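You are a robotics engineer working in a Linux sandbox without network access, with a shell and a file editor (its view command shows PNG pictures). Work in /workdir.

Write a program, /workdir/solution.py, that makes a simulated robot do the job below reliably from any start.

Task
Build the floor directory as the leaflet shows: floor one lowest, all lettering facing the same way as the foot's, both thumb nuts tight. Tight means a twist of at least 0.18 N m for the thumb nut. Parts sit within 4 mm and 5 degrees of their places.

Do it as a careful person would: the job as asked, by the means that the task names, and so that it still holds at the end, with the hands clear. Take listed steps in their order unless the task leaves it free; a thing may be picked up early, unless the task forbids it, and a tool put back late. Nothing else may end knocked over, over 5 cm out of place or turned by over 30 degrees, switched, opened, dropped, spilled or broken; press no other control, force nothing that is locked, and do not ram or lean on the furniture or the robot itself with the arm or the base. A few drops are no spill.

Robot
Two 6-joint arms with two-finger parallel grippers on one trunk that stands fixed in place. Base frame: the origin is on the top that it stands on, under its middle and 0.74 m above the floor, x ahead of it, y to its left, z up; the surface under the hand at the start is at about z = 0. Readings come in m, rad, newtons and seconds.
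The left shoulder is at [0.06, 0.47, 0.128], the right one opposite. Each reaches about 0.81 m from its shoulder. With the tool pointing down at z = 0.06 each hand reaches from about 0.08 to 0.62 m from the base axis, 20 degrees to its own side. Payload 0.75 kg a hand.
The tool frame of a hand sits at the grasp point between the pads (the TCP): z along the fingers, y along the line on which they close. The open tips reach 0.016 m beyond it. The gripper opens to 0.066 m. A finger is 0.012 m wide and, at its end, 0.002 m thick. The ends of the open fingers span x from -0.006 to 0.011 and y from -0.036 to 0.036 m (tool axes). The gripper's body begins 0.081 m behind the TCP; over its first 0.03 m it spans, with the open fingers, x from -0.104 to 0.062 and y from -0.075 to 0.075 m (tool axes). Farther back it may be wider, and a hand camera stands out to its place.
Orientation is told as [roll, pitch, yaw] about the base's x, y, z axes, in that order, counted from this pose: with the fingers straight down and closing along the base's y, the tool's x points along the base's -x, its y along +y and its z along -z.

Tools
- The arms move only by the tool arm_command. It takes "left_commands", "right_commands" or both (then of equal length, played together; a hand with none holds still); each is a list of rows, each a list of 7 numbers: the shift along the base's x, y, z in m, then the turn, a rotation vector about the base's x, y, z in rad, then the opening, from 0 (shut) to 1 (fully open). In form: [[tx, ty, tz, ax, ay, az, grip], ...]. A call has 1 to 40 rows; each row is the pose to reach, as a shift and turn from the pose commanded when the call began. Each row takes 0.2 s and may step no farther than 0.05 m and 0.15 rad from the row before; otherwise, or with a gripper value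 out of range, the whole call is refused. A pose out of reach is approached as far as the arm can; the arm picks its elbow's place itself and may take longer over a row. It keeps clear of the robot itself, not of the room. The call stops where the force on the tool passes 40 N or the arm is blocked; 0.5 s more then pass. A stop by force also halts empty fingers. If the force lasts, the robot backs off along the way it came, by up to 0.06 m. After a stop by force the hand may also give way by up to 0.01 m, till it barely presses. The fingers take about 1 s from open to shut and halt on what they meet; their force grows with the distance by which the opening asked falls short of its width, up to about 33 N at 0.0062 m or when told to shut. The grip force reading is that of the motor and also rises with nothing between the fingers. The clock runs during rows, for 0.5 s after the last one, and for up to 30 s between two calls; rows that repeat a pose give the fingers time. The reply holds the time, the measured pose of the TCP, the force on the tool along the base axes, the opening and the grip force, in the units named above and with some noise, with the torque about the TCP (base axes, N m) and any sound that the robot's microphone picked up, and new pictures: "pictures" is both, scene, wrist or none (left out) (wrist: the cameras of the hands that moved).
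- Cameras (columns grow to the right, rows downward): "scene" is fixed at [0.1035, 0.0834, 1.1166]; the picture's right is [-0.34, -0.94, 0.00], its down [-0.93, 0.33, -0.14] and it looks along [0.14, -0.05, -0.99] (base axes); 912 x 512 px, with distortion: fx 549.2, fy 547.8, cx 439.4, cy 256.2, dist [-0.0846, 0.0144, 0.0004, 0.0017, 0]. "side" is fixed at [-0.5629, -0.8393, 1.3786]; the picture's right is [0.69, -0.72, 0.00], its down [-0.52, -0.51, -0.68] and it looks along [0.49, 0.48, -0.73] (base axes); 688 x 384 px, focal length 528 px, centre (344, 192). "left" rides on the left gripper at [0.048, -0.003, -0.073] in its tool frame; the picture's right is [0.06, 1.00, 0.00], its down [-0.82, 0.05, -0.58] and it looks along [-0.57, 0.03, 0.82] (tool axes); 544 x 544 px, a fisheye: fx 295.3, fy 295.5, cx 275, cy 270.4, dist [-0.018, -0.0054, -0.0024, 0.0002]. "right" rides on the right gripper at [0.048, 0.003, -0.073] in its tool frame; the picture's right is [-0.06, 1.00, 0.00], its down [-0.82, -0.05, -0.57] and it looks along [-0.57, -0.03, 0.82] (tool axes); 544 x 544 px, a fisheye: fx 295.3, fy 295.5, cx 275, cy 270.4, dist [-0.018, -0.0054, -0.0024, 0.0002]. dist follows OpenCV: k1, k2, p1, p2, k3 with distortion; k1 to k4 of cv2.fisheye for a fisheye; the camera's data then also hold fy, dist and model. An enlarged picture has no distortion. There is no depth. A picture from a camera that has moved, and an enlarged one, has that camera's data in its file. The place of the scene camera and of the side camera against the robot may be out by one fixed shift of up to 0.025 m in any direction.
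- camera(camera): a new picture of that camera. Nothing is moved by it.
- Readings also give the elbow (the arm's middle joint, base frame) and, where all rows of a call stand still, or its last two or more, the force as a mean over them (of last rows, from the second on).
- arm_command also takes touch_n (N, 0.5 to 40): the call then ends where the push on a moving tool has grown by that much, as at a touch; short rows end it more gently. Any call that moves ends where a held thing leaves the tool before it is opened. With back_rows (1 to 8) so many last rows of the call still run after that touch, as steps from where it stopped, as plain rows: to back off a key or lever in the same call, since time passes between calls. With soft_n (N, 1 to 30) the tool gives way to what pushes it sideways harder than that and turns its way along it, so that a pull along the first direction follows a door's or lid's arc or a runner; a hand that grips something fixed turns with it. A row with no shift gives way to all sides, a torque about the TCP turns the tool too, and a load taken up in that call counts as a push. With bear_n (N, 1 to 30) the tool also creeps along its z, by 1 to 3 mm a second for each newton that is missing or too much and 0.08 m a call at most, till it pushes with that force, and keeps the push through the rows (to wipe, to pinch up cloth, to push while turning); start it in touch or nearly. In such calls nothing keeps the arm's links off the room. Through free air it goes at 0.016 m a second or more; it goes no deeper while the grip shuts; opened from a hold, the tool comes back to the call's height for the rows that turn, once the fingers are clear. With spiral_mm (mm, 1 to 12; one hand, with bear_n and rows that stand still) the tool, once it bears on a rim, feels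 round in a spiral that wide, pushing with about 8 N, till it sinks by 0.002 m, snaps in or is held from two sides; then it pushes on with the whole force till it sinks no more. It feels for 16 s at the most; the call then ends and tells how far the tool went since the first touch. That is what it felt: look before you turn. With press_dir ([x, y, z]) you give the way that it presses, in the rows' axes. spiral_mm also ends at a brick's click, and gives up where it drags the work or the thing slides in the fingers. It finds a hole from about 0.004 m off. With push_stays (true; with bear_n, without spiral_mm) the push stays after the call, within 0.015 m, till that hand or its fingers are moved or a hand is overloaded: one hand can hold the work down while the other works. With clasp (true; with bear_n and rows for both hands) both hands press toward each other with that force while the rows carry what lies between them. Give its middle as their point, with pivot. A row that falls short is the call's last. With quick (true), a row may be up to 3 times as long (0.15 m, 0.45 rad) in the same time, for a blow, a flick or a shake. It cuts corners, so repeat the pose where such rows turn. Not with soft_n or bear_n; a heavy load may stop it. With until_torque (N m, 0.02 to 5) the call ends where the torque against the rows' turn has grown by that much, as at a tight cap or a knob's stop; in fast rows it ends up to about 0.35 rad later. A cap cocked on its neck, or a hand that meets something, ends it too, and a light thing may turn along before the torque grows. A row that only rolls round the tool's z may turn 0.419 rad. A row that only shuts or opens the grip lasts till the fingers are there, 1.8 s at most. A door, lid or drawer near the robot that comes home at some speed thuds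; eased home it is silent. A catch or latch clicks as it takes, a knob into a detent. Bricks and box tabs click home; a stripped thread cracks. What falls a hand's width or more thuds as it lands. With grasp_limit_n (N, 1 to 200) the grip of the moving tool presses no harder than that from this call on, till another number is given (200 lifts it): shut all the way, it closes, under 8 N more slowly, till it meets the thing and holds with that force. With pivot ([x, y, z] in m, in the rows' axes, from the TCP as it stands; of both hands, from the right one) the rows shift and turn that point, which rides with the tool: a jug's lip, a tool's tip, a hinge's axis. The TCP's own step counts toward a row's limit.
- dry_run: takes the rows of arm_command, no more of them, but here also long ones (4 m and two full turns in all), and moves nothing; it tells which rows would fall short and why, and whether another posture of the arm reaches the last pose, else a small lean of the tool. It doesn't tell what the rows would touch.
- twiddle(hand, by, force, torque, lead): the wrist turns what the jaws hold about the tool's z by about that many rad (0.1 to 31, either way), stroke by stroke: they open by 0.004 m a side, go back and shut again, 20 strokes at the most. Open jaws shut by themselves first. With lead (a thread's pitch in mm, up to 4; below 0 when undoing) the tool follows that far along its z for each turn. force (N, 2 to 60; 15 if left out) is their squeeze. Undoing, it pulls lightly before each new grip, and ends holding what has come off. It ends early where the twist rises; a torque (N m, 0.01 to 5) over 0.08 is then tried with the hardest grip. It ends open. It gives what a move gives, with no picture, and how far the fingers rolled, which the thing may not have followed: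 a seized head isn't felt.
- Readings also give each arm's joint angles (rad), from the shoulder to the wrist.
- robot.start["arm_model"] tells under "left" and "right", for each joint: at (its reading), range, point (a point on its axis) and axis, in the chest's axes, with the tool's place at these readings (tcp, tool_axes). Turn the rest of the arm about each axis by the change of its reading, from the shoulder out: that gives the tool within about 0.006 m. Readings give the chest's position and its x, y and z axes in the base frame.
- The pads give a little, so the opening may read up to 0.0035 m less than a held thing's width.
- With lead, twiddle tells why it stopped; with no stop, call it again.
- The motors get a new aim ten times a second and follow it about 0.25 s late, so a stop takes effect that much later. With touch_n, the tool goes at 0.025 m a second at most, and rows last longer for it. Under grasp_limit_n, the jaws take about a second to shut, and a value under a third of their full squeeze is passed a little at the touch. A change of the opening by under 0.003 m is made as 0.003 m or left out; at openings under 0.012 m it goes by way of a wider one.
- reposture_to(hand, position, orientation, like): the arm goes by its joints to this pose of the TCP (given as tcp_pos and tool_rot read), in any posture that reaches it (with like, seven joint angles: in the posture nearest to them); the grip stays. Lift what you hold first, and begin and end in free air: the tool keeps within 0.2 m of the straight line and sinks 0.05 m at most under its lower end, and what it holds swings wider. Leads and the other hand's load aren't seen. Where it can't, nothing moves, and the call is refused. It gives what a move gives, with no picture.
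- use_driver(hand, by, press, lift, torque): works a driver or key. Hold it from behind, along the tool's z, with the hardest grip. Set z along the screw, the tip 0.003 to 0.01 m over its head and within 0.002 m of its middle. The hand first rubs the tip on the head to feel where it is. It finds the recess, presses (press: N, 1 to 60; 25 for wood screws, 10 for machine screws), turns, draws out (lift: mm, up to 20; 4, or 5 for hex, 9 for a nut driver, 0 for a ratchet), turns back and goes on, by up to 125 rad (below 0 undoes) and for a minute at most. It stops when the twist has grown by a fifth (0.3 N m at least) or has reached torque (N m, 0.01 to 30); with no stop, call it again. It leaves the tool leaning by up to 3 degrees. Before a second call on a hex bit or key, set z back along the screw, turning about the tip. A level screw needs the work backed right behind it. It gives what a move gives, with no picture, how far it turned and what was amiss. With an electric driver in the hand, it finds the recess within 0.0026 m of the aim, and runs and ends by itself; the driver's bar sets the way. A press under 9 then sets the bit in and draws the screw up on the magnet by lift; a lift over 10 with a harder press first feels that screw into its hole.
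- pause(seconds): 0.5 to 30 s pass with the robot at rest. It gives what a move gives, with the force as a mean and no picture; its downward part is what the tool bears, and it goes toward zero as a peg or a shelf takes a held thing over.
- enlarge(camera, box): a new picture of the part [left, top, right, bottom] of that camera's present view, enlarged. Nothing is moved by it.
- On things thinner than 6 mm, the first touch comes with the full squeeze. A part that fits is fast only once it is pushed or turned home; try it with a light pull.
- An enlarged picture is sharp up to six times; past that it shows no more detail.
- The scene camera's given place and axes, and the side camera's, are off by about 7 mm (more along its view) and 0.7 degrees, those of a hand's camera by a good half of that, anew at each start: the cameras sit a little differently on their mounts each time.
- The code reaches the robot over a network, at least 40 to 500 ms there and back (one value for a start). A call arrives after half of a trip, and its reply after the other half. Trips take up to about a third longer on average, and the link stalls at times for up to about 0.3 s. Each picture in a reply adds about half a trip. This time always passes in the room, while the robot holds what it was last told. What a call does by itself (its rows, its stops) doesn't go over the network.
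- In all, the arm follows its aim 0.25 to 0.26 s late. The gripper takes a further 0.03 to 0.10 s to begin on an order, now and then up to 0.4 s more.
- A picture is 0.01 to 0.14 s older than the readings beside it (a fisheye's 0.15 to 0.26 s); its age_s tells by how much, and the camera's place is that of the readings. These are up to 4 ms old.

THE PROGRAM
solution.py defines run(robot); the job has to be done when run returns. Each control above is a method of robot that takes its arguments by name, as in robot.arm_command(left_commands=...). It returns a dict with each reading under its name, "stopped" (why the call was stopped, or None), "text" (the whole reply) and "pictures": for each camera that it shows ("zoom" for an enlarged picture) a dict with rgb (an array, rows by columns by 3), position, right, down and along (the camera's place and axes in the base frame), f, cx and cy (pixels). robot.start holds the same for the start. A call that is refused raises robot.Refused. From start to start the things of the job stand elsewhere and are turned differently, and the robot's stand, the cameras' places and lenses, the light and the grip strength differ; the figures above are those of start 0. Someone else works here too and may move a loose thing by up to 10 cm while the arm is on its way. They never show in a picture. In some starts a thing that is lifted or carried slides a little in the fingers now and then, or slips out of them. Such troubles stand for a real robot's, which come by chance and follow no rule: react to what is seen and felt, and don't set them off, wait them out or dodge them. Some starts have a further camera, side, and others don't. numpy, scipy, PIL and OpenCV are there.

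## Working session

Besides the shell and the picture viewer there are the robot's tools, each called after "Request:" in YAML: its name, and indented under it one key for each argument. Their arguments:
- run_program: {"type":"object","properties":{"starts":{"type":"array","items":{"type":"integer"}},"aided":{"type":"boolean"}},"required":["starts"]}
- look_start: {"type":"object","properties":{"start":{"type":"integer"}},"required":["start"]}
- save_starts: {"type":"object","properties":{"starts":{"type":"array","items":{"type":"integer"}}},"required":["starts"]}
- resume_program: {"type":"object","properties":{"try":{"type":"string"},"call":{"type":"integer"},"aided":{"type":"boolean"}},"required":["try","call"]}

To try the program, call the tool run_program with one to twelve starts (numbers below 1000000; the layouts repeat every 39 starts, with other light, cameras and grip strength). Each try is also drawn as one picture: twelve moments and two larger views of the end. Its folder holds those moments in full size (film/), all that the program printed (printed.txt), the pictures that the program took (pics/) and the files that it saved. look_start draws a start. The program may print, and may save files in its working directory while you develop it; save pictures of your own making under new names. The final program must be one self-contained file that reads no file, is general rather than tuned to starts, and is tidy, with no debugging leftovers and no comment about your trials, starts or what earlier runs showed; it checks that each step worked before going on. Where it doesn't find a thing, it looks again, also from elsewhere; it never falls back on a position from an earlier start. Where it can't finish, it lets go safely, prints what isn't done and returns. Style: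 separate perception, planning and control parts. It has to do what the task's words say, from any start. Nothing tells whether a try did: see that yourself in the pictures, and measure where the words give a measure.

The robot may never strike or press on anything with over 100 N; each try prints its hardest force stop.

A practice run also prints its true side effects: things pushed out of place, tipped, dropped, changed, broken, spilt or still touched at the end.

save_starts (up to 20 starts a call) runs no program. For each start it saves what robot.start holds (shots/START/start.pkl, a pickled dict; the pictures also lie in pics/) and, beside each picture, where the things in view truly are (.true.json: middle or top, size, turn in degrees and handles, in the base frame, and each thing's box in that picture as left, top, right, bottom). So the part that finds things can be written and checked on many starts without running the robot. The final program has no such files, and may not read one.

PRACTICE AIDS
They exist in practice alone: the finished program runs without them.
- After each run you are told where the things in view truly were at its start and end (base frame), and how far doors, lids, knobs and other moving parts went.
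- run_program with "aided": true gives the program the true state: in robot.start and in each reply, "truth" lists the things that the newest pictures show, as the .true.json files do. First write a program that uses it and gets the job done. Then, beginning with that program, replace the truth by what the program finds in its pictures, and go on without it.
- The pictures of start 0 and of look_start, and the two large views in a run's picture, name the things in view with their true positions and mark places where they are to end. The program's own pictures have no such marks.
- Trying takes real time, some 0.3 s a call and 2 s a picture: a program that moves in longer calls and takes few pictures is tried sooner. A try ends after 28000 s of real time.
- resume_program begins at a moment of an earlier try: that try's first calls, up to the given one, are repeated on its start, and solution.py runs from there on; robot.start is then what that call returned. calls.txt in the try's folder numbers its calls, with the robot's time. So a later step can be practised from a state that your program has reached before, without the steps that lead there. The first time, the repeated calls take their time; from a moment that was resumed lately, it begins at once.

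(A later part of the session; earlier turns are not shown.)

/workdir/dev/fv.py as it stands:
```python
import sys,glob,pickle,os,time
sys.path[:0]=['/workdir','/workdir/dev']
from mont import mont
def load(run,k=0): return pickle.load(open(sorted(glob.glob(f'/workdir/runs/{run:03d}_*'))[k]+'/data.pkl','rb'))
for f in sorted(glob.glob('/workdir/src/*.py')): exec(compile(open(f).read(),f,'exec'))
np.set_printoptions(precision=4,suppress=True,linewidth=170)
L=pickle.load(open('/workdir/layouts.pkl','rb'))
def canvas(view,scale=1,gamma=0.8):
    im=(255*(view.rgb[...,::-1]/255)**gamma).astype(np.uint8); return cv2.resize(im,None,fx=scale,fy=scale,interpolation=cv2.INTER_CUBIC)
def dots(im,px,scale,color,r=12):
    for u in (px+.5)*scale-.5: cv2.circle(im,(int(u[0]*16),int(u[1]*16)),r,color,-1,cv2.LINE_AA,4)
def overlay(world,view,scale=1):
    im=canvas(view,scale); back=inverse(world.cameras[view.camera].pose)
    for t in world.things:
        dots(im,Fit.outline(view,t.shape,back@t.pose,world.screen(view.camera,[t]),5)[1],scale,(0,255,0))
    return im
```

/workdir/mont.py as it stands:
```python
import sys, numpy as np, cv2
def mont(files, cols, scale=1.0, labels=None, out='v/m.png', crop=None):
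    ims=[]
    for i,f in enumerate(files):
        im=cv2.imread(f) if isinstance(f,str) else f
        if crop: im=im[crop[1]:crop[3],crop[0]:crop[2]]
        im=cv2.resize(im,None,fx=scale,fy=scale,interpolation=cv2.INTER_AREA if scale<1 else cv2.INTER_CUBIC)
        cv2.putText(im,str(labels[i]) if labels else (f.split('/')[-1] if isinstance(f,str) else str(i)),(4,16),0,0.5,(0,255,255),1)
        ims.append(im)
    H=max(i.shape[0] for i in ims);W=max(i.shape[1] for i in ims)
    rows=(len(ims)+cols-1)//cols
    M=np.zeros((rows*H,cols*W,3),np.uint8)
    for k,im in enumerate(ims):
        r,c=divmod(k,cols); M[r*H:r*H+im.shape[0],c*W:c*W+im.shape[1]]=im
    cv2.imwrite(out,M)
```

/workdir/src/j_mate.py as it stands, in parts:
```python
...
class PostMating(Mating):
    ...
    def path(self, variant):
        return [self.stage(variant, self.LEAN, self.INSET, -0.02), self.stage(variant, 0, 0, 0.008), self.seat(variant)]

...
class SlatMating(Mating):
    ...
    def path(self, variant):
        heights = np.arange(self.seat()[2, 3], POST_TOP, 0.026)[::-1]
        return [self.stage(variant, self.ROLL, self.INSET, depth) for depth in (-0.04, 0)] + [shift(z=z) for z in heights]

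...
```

```bash
cd /workdir; awk '$1>=185 && $1<=187 || $1>=208 && $1<=211 || $1>=253 && $1<=256' runs/027_start105/log.txt | cut -c1-160 | grep -v joints; python3 -c "
from mont import mont
mont(['runs/027_start105/o_%04d.jpg'%n for n in (186,187,210,211,255,256)],3,1.1,None,'v/a.png')"
```

```text
 185  314.1  travel left [331.6 127.9 275.9] err [-0.7 -1.3  3. ]
 186  314.1   fit right second post n=116 m=0.92 |x|=0.3 [-0.2  0.1 -0.1] [ 0. -0.  0.]
 186  314.1   fit right first post  n=  0 m=0.00 |x|=0.0 [0. 0. 0.] [0. 0. 0.]
 186  314.1   fit right orange      n=193 m=0.97 |x|=0.6 [ 0.1  0.2 -0.1] [ 0.2 -0.  -0. ]
 187  314.1   fit left  second post n=173 m=0.94 |x|=1.4 [0.3 0.5 0.7] [ 0.3  0.1 -0.1]
 187  314.1   fit left  first post  n=104 m=0.88 |x|=0.1 [-0.   0.1 -0.1] [-0.  0. -0.]
 187  314.1   fit left  orange      n= 56 m=0.59 |x|=1.0 [ 0.4 -0.4 -0.1] [-0.2  0.   0.1]
 187  314.1   fit left  orange      n= 56 m=0.59 |x|=1.0 [ 0.4 -0.4 -0.1] [-0.2  0.   0.1]
 187  314.1   fit left  orange      n= 53 m=0.94 |x|=1.3 [ 1.8 -1.1  3. ] [-3.3 -1.7  0.1]
 187  314.1   CATCHUP orange True
 187  314.1   fit left  orange      n= 52 m=0.94 |x|=0.3 [ 0.2 -0.1 -0. ] [-0.2 -0.  -0. ]
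 187  314.1  measured [  0.2   0.5 250.3] [30.  -1.3 -0.4] sd [ 2.4  0.5  2.8  9.  26.9  4. ] pad[-9.4 -0.3  8.5] z[-0.37, -0.01, -0.93] x[0.9, -0.0, -0.4]
 208  341.7    PEEK [ -0.2   0.4 205.5] [ 1.  -0.4  0. ] inhand [ 0.7  0.3 -0.1]
 210  341.7   fit right second post n= 68 m=0.85 |x|=0.2 [-0.2  0.2 -0.2] [0. 0. 0.]
 210  341.7   fit right first post  n=  0 m=0.00 |x|=0.0 [0. 0. 0.] [0. 0. 0.]
 210  341.7   fit right orange      n=127 m=0.94 |x|=2.6 [ 0.3 -1.9  7.7] [ 1.6 -5.9 -0.8]
 211  341.7   fit left  second post n=170 m=0.95 |x|=0.9 [0.  0.7 0.2] [0.1 0.1 0. ]
 211  341.7   fit left  first post  n= 46 m=0.80 |x|=0.3 [ 0.1 -0.1  0.3] [-0.  0. -0.]
 211  341.7   fit left  orange      n= 47 m=0.87 |x|=1.0 [0.  1.1 0. ] [ 0.9 -0.1 -0. ]
 211  341.7  measured [  0.1  -0.3 213. ] [ 2.7 -6.  -0.7] sd [ 2.6  0.5  1.  14.5  9.   3.1] pad[-9.2  0.9  1.9] z[-0.46, -0.05, -0.88] x[0.9, -0.0, -0.5]
 211  341.7  off [ 0.7  1.1 -3.  -0.5 -1.8 18.9]
 211  341.7 WITHDRAW
 253  392.6    PEEK [-1.3 -0.4 61. ] [-1.3  0.   0.2] inhand [-1.5 -0.   0.3]
 255  392.6   fit right second post n=202 m=0.91 |x|=0.9 [-0.3 -0.2 -0.1] [-0.2 -0.  -0. ]
 255  392.6   fit right first post  n=  0 m=0.00 |x|=0.0 [0. 0. 0.] [0. 0. 0.]
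 255  392.6   fit right orange      n=170 m=0.98 |x|=2.2 [-0.6 -0.4  3.9] [-0.6 -5.4 -0.2]
 256  392.6   fit left  second post n=209 m=0.89 |x|=0.8 [ 0.   0.3 -0. ] [-0.  -0.1 -0.1]
 256  392.6   fit left  first post  n= 72 m=0.79 |x|=0.9 [ 0.1 -0.3  0.1] [0.1 0.1 0. ]
 256  392.6   fit left  orange      n=100 m=0.96 |x|=4.3 [-4.6 -2.   0.2] [-0.8  3.2 -0.4]
 256  392.6  measured [-5.5 -1.3 65.1] [-1.1 -2.7 -0.6] sd [2.4 0.5 0.8 8.5 8.3 4. ] pad[-1.1  0.9  6.4] z[-0.43, -0.02, -0.9] x[0.9, 0.0, -0.4]
 256  392.6  off [-5.4 -0.3 -1.8 -5.6 -2.4  8.1]
 256  392.6 WITHDRAW
```

View /workdir/v/a.png

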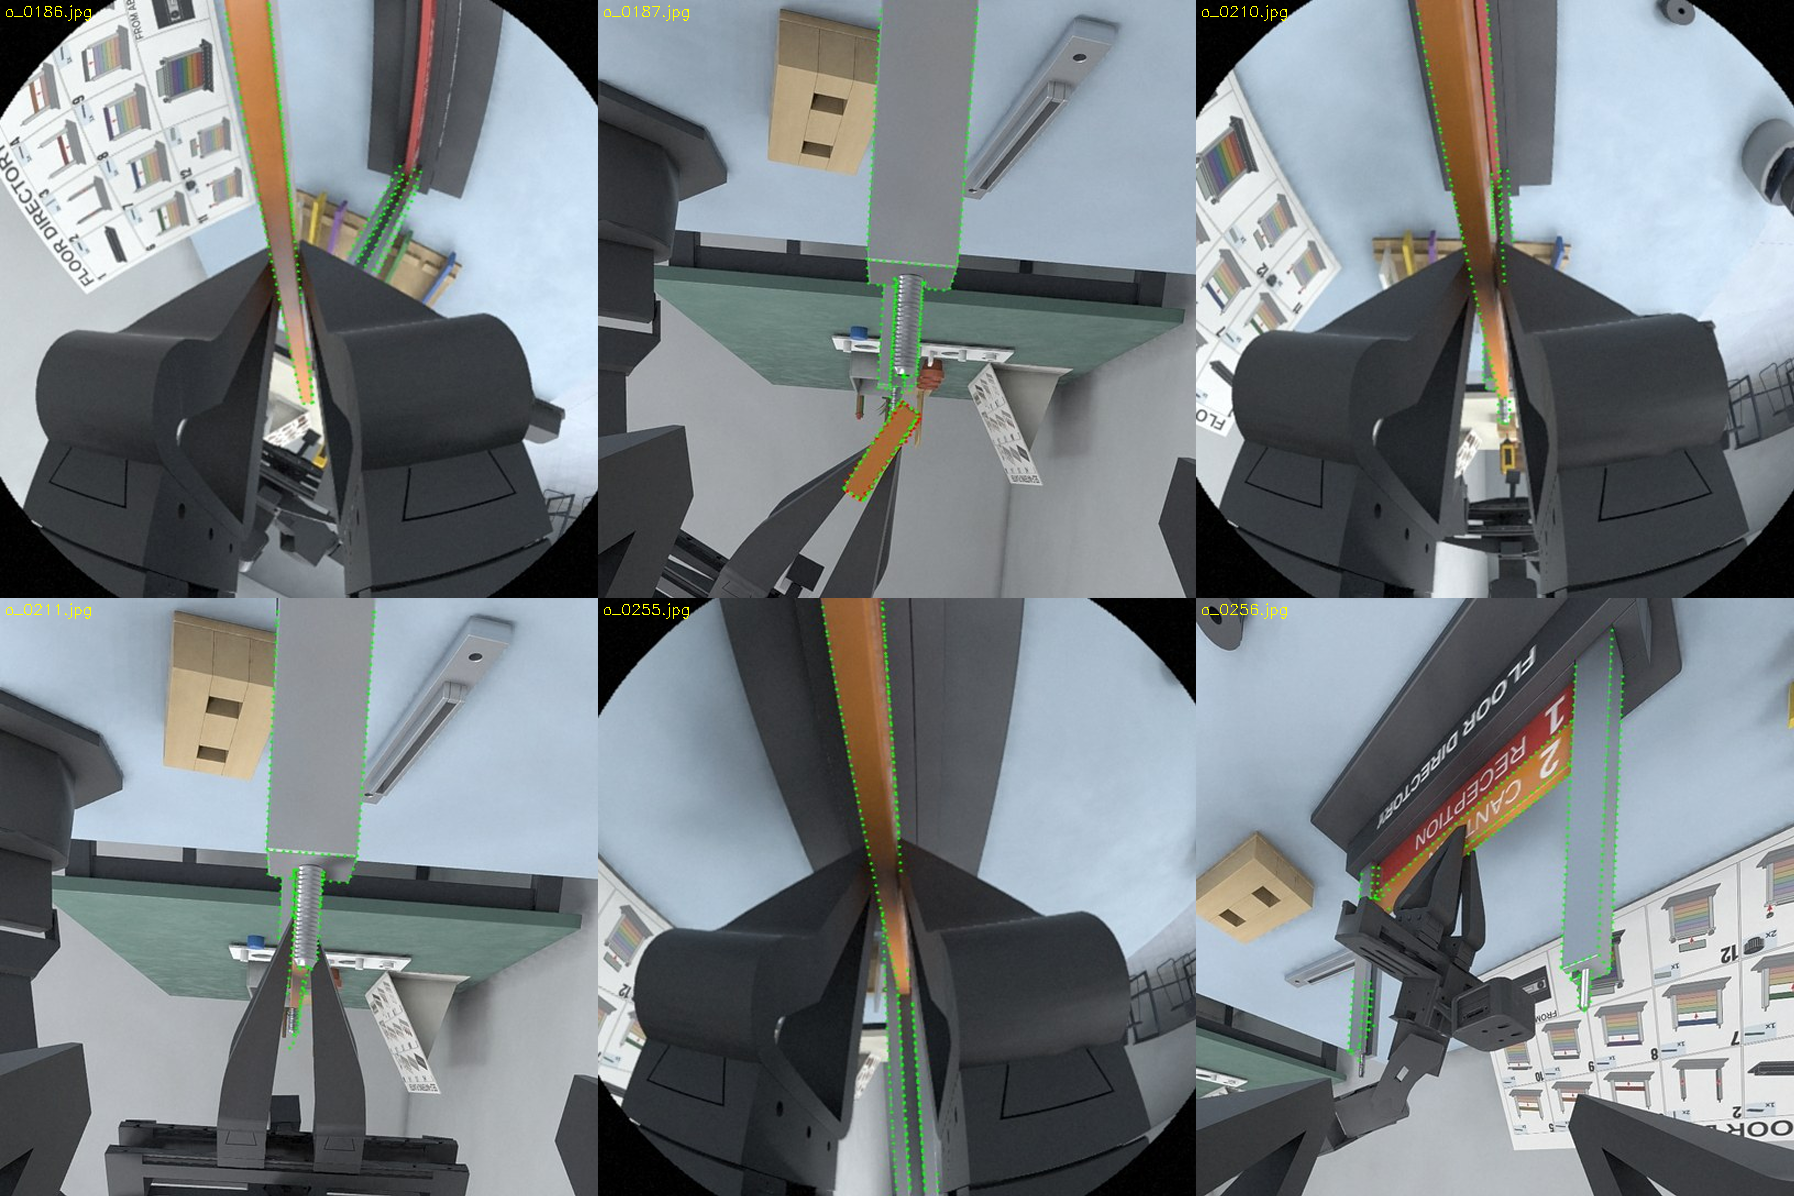

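```bash
cd /workdir; awk '$1>=17 && $1<=75 || $1>=107 && $1<=121' runs/022_start111/log.txt | cut -c1-140 | grep -E "holder|post|TROUBLE|travel right" | head -90
```

```text
  21   52.2  travel right [ 233.2 -134.1  310.2] err [-2.2 -1.8 -0.5]
  23   59.6  travel right [ 220.7 -318.5  303.3] err [ 0.4  1.4 -0.1]
  24   59.6   fit right holder      n=243 m=0.76 |x|=1.1 [ 0.9 -0.1 -1.5] [1.5 0.2 0.3]
  25   59.6   fit scene holder      n= 93 m=0.56 |x|=0.8 [-0.5 -0.  -3.2] [-0.1  0.1  0.1]
  25   59.6   fit scene holder      n= 93 m=0.56 |x|=0.8 [-0.5 -0.  -3.2] [-0.1  0.1  0.1]
  25   59.6   fit scene holder      n= 91 m=0.60 |x|=0.3 [-1.9  1.4 -0.3] [-0.  -0.   0.2]
  25   59.6   CATCHUP holder False
  29   74.5   fit left  holder      n=103 m=0.86 |x|=1.2 [ 1.2 -2.6  3.1] [0.5 0.3 0.3]
  30   79.7  travel right [ 272.2 -327.7  303.8] err [ 2.5 -0.9 -1.5]
  31   79.7   fit right holder      n=181 m=0.86 |x|=2.2 [0.7 1.2 0.2] [-0.5  0.1 -1. ]
  32   85.6  travel right [ 113.6 -249.8  297.6] err [ 0.   0.2 -1.6]
  33   85.6   fit right holder      n= 89 m=0.82 |x|=0.5 [-0.6 -0.1  0.2] [-0. -0. -0.]
  34   85.6   fit scene holder      n=114 m=0.61 |x|=0.5 [-0.3 -0.1 -0.8] [ 0.  -0.1  0. ]
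  34   85.6   fit scene holder      n=114 m=0.61 |x|=0.5 [-0.3 -0.1 -0.8] [ 0.  -0.1  0. ]
  34   85.6   fit scene holder      n=115 m=0.59 |x|=0.2 [-1.2  0.7  0.5] [ 0.  -0.   0.3]
  34   85.6   CATCHUP holder False
  35   94.0  travel right [ 253.7 -229.4  176.2] err [-0.5  2.   0.3]
  39  106.0  travel right [ 176.6 -442.9  343.5] err [0.8 1.2 0.4]
  40  106.0   fit right holder      n=448 m=0.51 |x|=1.5 [0.2 0.  0.4] [-0.3 -0.  -0.1]
  40  106.0   fit right holder      n=448 m=0.51 |x|=1.5 [0.2 0.  0.4] [-0.3 -0.  -0.1]
  40  106.0   fit right holder      n=450 m=0.52 |x|=1.0 [0.1 0.1 0.3] [-0.3 -0.  -0.4]
  40  106.0   CATCHUP holder False
  40  106.0 TROUBLE the holder is not where it should be ['_run_module_as_main', '_run_code', '<module>', 'run', 'work', 'persist', 'inspect
  40  106.0 RECOVER ['holder']
  43  111.0   fit scene holder      n=115 m=0.63 |x|=0.4 [-0.1  0.1 -0.2] [ 0.  -0.   0.1]
  43  111.0   fit scene holder      n=115 m=0.63 |x|=0.4 [-0.1  0.1 -0.2] [ 0.  -0.   0.1]
  43  111.0   fit scene holder      n=116 m=0.60 |x|=0.3 [-0.7  0.9  0.3] [-0.  -0.   0.5]
  43  111.0   CATCHUP holder False
  45  119.4  travel right [ 341.3 -560.   319.3] err [-1.3 -0.   0.7]
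  46  119.4   fit scene holder      n=115 m=0.63 |x|=0.3 [-0.2  0.2  0.2] [ 0.  -0.   0.1]
  46  119.4   fit scene holder      n=115 m=0.63 |x|=0.3 [-0.2  0.2  0.2] [ 0.  -0.   0.1]
  46  119.4   fit scene holder      n=116 m=0.63 |x|=0.3 [-0.6  0.8  0.5] [ 0.  -0.   0.5]
  46  119.4   CATCHUP holder False
  47  119.4   fit scene holder      n=115 m=0.63 |x|=0.3 [-0.1  0.2  0.2] [ 0. -0.  0.]
  47  119.4   fit scene holder      n=115 m=0.63 |x|=0.3 [-0.1  0.2  0.2] [ 0. -0.  0.]
  47  119.4   fit scene holder      n=115 m=0.65 |x|=0.2 [-0.6  0.6  0.3] [ 0.  -0.   0.5]
  47  119.4   CATCHUP holder False
  47  119.4   fit scene holder      n=116 m=0.72 |x|=1.7 [-4.1 -5.   0.8] [ 0.4  0.1 -0.2]
  47  119.4  RELOCATE scene holder True [ 235.7 -422.5    0. ] [  0.    0.  -77.9]
  48  129.0  travel right [ 217.5 -502.5  230.6] err [-0.4 -0.6 -0.6]
  49  129.0   fit right holder      n=380 m=0.77 |x|=4.0 [ 3.3 -4.7  1.5] [-0.1 -0.6 -5.4]
  50  135.8  travel right [ 253.8 -228.5  178.4] err [-0.9  0.8 -2. ]
  54  147.6  travel right [ 178.2 -441.2  342.1] err [-0.7  0.2  2. ]
  55  147.6   fit right holder      n=440 m=0.53 |x|=1.3 [-0.1 -1.  -1. ] [-0.3  0.1 -0.2]
  55  147.6   fit right holder      n=440 m=0.53 |x|=1.3 [-0.1 -1.  -1. ] [-0.3  0.1 -0.2]
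  55  147.6   fit right holder      n=438 m=0.53 |x|=1.2 [-0.1 -0.9 -1. ] [-0.3  0.1 -0.4]
  55  147.6   CATCHUP holder False
  55  147.6 TROUBLE the holder is not where it should be ['_run_module_as_main', '_run_code', '<module>', 'run', 'work', 'persist', 'inspect
  55  147.6 RECOVER ['holder']
  58  152.7   fit scene holder      n=116 m=0.61 |x|=0.9 [-0.2 -0.7  0.2] [ 0.  -0.1  0.1]
  58  152.7   fit scene holder      n=116 m=0.61 |x|=0.9 [-0.2 -0.7  0.2] [ 0.  -0.1  0.1]
  58  152.7   fit scene holder      n=116 m=0.61 |x|=0.3 [-0.2 -1.4  0. ] [-0.  -0.   0.5]
  58  152.7   CATCHUP holder False
  60  160.9  travel right [ 339.6 -559.9  320.2] err [ 0.4 -0.1 -0.2]
  61  160.9   fit scene holder      n=116 m=0.66 |x|=0.6 [-0.2 -0.2  0.5] [ 0.  -0.   0.1]
  61  160.9   fit scene holder      n=116 m=0.66 |x|=0.6 [-0.2 -0.2  0.5] [ 0.  -0.   0.1]
  61  160.9   fit scene holder      n=116 m=0.62 |x|=0.2 [-0.2 -0.8  0.2] [ 0.  -0.   0.5]
  61  160.9   CATCHUP holder False
  62  160.9   fit scene holder      n=116 m=0.65 |x|=0.4 [-0.1 -0.   0.5] [ 0.  -0.   0.1]
  62  160.9   fit scene holder      n=116 m=0.65 |x|=0.4 [-0.1 -0.   0.5] [ 0.  -0.   0.1]
  62  160.9   fit scene holder      n=116 m=0.63 |x|=0.2 [-0.1 -0.5  0.2] [ 0.  -0.   0.5]
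  62  160.9   CATCHUP holder False
  62  160.9  RELOCATE scene holder False [ 231.3 -423.9    0.2] [ -0.   -0.1 -83. ]
  63  171.6  travel right [ 298.5 -353.1  256.7] err [-1.5 -0.9  3.1]
  64  171.6   fit right holder      n=318 m=0.62 |x|=0.9 [ 0.  -0.7  0.1] [0.1 0.1 0. ]
  64  171.6   fit right holder      n=318 m=0.62 |x|=0.9 [ 0.  -0.7  0.1] [0.1 0.1 0. ]
  64  171.6   fit right holder      n=317 m=0.63 |x|=0.8 [ 0.1 -0.7 -0.2] [ 0.2  0.2 -0. ]
  64  171.6   CATCHUP holder False
  64  171.6  RELOCATE right holder False [ 231.3 -423.9    0.2] [ -0.   -0.1 -83. ]
  66  180.7   fit left  holder      n=159 m=0.92 |x|=0.6 [ 0.3 -0.1  1.8] [-0.  -0.1  0. ]
  67  184.0  travel right [ 269.5 -350.3  230. ] err [ 0.5 -0.5  0.1]
  68  184.0   fit right holder      n=384 m=0.64 |x|=1.3 [ 0.4 -1.2 -0.4] [ 0.1  0.1 -0.1]
  68  184.0   fit right holder      n=384 m=0.64 |x|=1.3 [ 0.4 -1.2 -0.4] [ 0.1  0.1 -0.1]
  68  184.0   fit right holder      n=382 m=0.64 |x|=0.8 [ 0.5 -1.3 -0.5] [ 0.2  0.2 -0.1]
  68  184.0   CATCHUP holder False
  69  189.6  travel right [ 255.7 -105.4  289.3] err [ 2.5 -0.7  1.8]
  73  201.4  travel right [ 204.  -410.6  356.8] err [ 1.  -2.  -1.4]
  74  201.4   fit right holder      n=511 m=0.65 |x|=1.2 [-0.1 -0.2 -0.6] [-0.2  0.2  0. ]
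  74  201.4   fit right holder      n=511 m=0.65 |x|=1.2 [-0.1 -0.2 -0.6] [-0.2  0.2  0. ]
  74  201.4   fit right holder      n=511 m=0.64 |x|=1.0 [-0.1 -0.2 -0.6] [-0.2  0.2  0. ]
  74  201.4   CATCHUP holder False
  74  201.4   fit right first post  n=200 m=0.78 |x|=0.4 [-0.1  0.2 -0.3] [-0.   0.1 -0.2]
  74  201.4   fit right first post  n=190 m=0.79 |x|=0.4 [ 0.2  0.1 -0.3] [ 0.1  0.  -0.1]
  74  201.4   fit right first post  n=263 m=0.59 |x|=0.5 [ 0.2 -0.2 -0.5] [ 0.  -0.1 -0.1]
  74  201.4   fit right first post  n=283 m=0.94 |x|=0.4 [-0.2 -0.1 -0.3] [-0.1 -0.  -0.4]
  74  201.4   fit right first post  n=283 m=0.93 |x|=0.4 [-0.2 -0.1 -0.3] [-0.1 -0.  -0.4]
  74  201.4  REORIENT first post
  74  201.4   fit right second post n=214 m=0.41 |x|=4.7 [ 0.3  0.2 -0.5] [1.8 0.7 1.6]
  74  201.4   fit right second post n=218 m=0.40 |x|=5.0 [ 0.   0.2 -1.5] [ 0.3 -2.   1.9]
  74  201.4   fit right second post n=355 m=0.15 |x|=0.8 [-0.4  0.3 -0.5] [0.2 0.1 0.6]
```

```bash
cd /workdir; python3 -c "
from mont import mont
mont(['runs/022_start111/o_%04d.jpg'%n for n in (40,74,110)]+['runs/022_start111/o_0034.jpg'],3,1.1,None,'v/a.png')"; head -c 700 runs/022_start111/printed.txt
```

```text
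recover the holder is not where it should be 40; recover the holder is not where it should be 55; recover the second post is not where it should be 110; recover no way to pick up the second post 135; recover no way to pick up the second post 141; recover no way to pick up the second post 147; recover no way to pick up the second post 153; FAILED Trouble('no way to pick up the second post')
done ['first post'] 159 434
```

View /workdir/v/a.png

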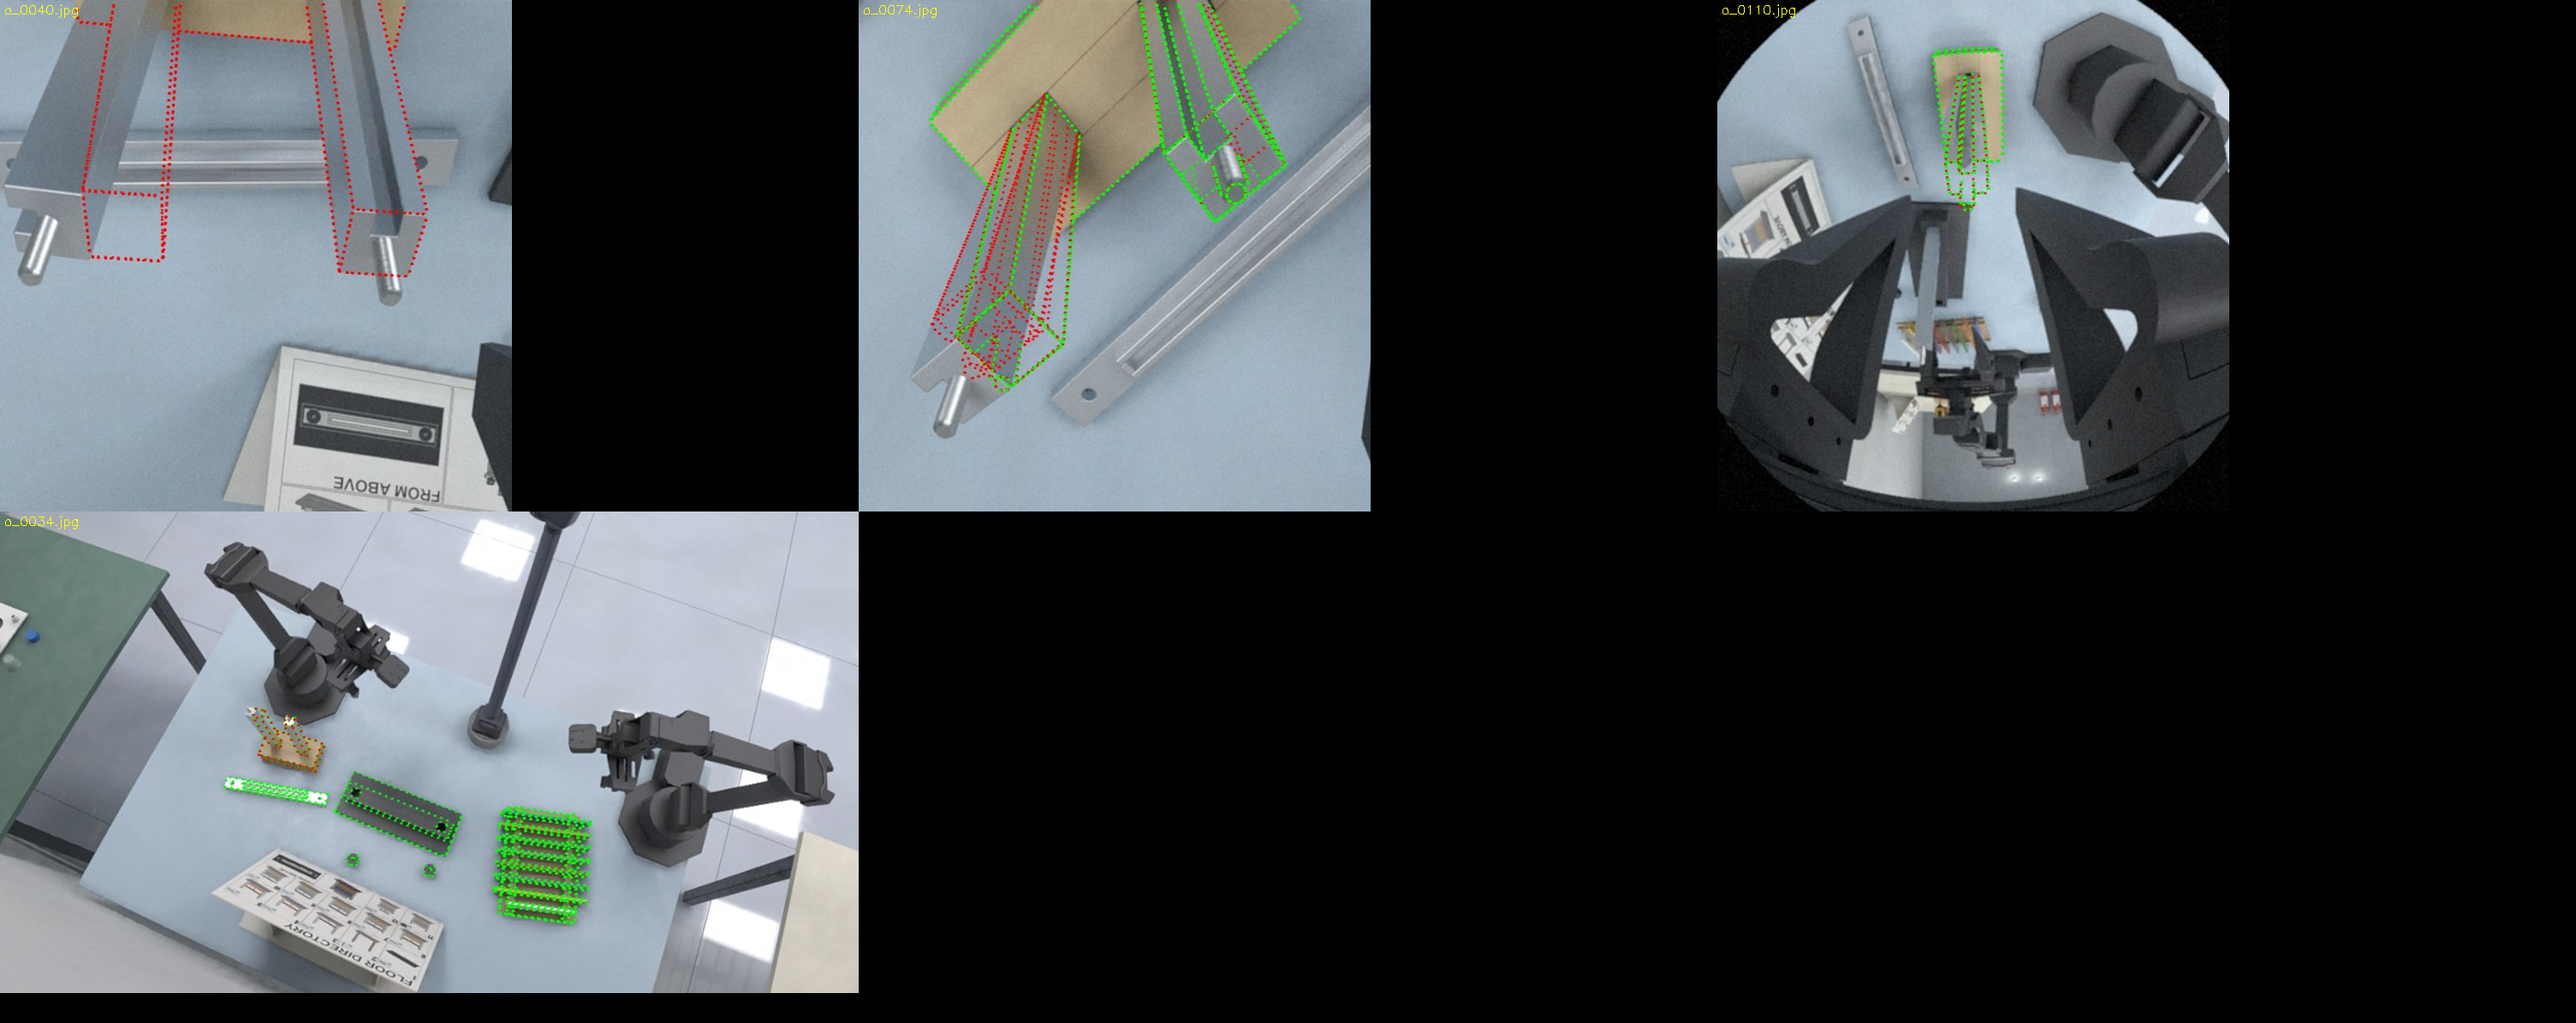

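```bash
cd /workdir; ls runs/022_start111/film runs/022_start111/pics | head -40 | tr '\n' ' '; head -26 runs/022_start111/calls.txt | tr '\n' ';'; head -12 runs/022_start111/log.txt | cut -c1-150; python3 - <<'E'
import sys; sys.path.insert(0,'dev')
from fv import *
print(type(L), L[33] if 33 in L or isinstance(L,list) else None)
E
ls shots | tr '\n' ' '
```

```text
runs/022_start111/film: 00_0s.png 01_42s.png 02_74s.png 03_106s.png 04_122s.png 05_163s.png 06_207s.png 07_277s.png 08_312s.png 09_408s.png 10_424s.png 11_435s.png  runs/022_start111/pics: 000_left.json 000_left.png 000_right.json 000_right.png 000_scene.json 000_scene.png 000_side.json 000_side.png 006_left.json 006_left.png 010_left.json 010_left.png 016_right.json 016_right.png 020_right.json 020_right.png 023_left.json 023_left.png 026_left.json 026_left.png 029_right.json 029_right.png 032_right.json 032_right.png 033_scene.json 1 1.1 s reposture_to;2 5.5 s arm_command;3 7.3 s arm_command;4 8.6 s arm_command;5 9.1 s camera;6 11.2 s arm_command;7 12.6 s arm_command;8 13.1 s camera;9 14.6 s reposture_to;10 19.0 s arm_command;11 20.8 s arm_command;12 22.2 s arm_command;13 22.7 s camera;14 24.7 s arm_command;15 26.1 s arm_command;16 26.6 s camera;17 30.9 s arm_command;18 31.4 s camera;19 42.4 s arm_command;20 42.9 s camera;21 52.2 s arm_command;22 52.7 s camera;23 59.6 s arm_command;24 60.0 s camera;25 65.0 s camera;26 68.3 s arm_command;   0    0.0 STEP cameras
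  16   26.1 CHECKPOINT after cameras real 35
  16   26.1 STEP survey
  17   30.9  travel left [231.1 135.2 310.3] err [-0.1  0.7 -0.6]
  18   30.9   fit left  foot        n=178 m=0.97 |x|=1.5 [ 5.5  3.2 -9.3] [-2.9  0.7 -0.8]
  18   30.9   fit left  rack        n=724 m=0.90 |x|=1.4 [-1.9 -4.6  1.1] [-0.4  0.1  0.7]
  18   30.9   fit left  first nut   n= 19 m=0.95 |x|=0.2 [ 0.7  0.4 -0.5] [-0.  0.  0.]
  18   30.9   fit left  second nut  n= 15 m=0.80 |x|=0.6 [ 1.8 -0.1 -1.7] [-0.   0.1  0. ]
  19   42.4  travel left [219.8 318.3 302.4] err [ 1.3 -1.2  0.7]
  20   42.4   fit left  foot        n= 11 m=1.00 |x|=1.0 [-1.8  7.3  0.5] [0.1 0.  0. ]
  20   42.4   fit left  rack        n=952 m=0.89 |x|=1.1 [ 0.7  6.8 -0.4] [-0.  0.  0.]
  20   42.4   fit left  first nut   n=  8 m=0.88 |x|=0.2 [ 0.2  0.1 -0. ] [-0. -0. -0.]
<class 'dict'> [{'name': 'grooved post', 'centre': [0.232, -0.387, 0.123], 'size': [0.02, 0.02, 0.233], 'yaw': -172.0, 'tilt': 0, 'foot_top_z': [0.006, 0.24]}, {'name': 'grooved post', 'centre': [0.243, -0.466, 0.123], 'size': [0.02, 0.02, 0.233], 'yaw': -82.0, 'tilt': 5, 'foot_top_z': [0.006, 0.24]}, {'name': 'top rail', 'centre': [0.344, -0.413, 0.01], 'size': [0.252, 0.026, 0.02], 'yaw': 102.0, 'tilt': 0, 'foot_top_z': [0.0, 0.02], 'box': [-44, 143, 13, 213]}, {'name': 'floor slat', 'centre': [0.281, 0.234, 0.019], 'size': [0.208, 0.006, 0.026], 'yaw': -76.0, 'tilt': 0, 'foot_top_z': [0.006, 0.032], 'box': [298, 48, 499, 137]}, {'name': 'floor slat', 'centre': [0.194, 0.212, 0.019], 'size': [0.208, 0.006, 0.026], 'yaw': -76.0, 'tilt': 0, 'foot_top_z': [0.006, 0.032], 'box': [278, -30, 503, 72]}, {'name': 'floor slat', 'centre': [0.339, 0.249, 0.019], 'size': [0.208, 0.006, 0.026], 'yaw': -76.0, 'tilt': 0, 'foot_top_z': [0.006, 0.032], 'box': [310, 104, 495,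 182]}, {'name': 'floor slat', 'centre': [0.223, 0.219, 0.019], 'size': [0.208, 0.006, 0.026], 'yaw': -76.0, 'tilt': 0, 'foot_top_z': [0.006, 0.032], 'box': [285, -6, 502, 93]}, {'name': 'floor slat', 'centre': [0.165, 0.204, 0.019], 'size': [0.208, 0.006, 0.026], 'yaw': -76.0, 'tilt': 0, 'foot_top_z': [0.006, 0.032], 'box': [271, -52, 504, 52]}, {'name': 'floor slat', 'centre': [0.31, 0.241, 0.019], 'size': [0.208, 0.006, 0.026], 'yaw': -76.0, 'tilt': 0, 'foot_top_z': [0.006, 0.032], 'box': [304, 77, 498, 160]}, {'name': 'floor slat', 'centre': [0.252, 0.226, 0.019], 'size': [0.208, 0.006, 0.026], 'yaw': -76.0, 'tilt': 0, 'foot_top_z': [0.006, 0.032], 'box': [291, 21, 500, 114]}, {'name': 'welcome plate', 'centre': [0.368, 0.256, 0.029], 'size': [0.15, 0.006, 0.045], 'yaw': -76.0, 'tilt': 0, 'foot_top_z': [0.006, 0.051], 'box': [340, 138, 481, 201]}, {'name': 'thumb nut', 'centre': [0.378, -0.001, 0.009], 'size': [0.027, 0.027, 0.018], 'yaw': 110.0, 'tilt': 0, 'foot_top_z': [0.0, 0.018], 'box': [162, 153, 190, 182]}, {'name': 'thumb nut', 'centre': [0.423, -0.173, 0.009], 'size': [0.027, 0.027, 0.018], 'yaw': 77.0, 'tilt': 0, 'foot_top_z': [0.0, 0.018], 'box': [59, 200, 80, 224]}, {'name': 'sign foot', 'centre': [0.28, -0.12, 0.018], 'size': [0.28, 0.11, 0.036], 'yaw': -90.0, 'tilt': 0, 'foot_top_z': [0.0, 0.036], 'box': [-19, 25, 208, 179]}, {'name': 'slat holder', 'centre': [0.266, 0.23, 0.007], 'size': [0.17, 0.25, 0.014], 'yaw': -76.0, 'tilt': 0, 'foot_top_z': [0.0, 0.014], 'box': [285, -51, 522, 209]}, {'name': 'leaflet', 'centre': [0.568, -0.139, 0.133], 'size': [0.42, 0.193, 0.265], 'yaw': -92.0, 'tilt': 0, 'foot_top_z': [0.0, 0.265], 'box': [6, 228, 255, 490]}]
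0 1 10 11 12 13 14 15 16 17 18 19 2 20 21 22 23 24 25 26 27 28 29 3 30 31 32 33 34 35 36 37 38 4 5 6 7 8 9 
```

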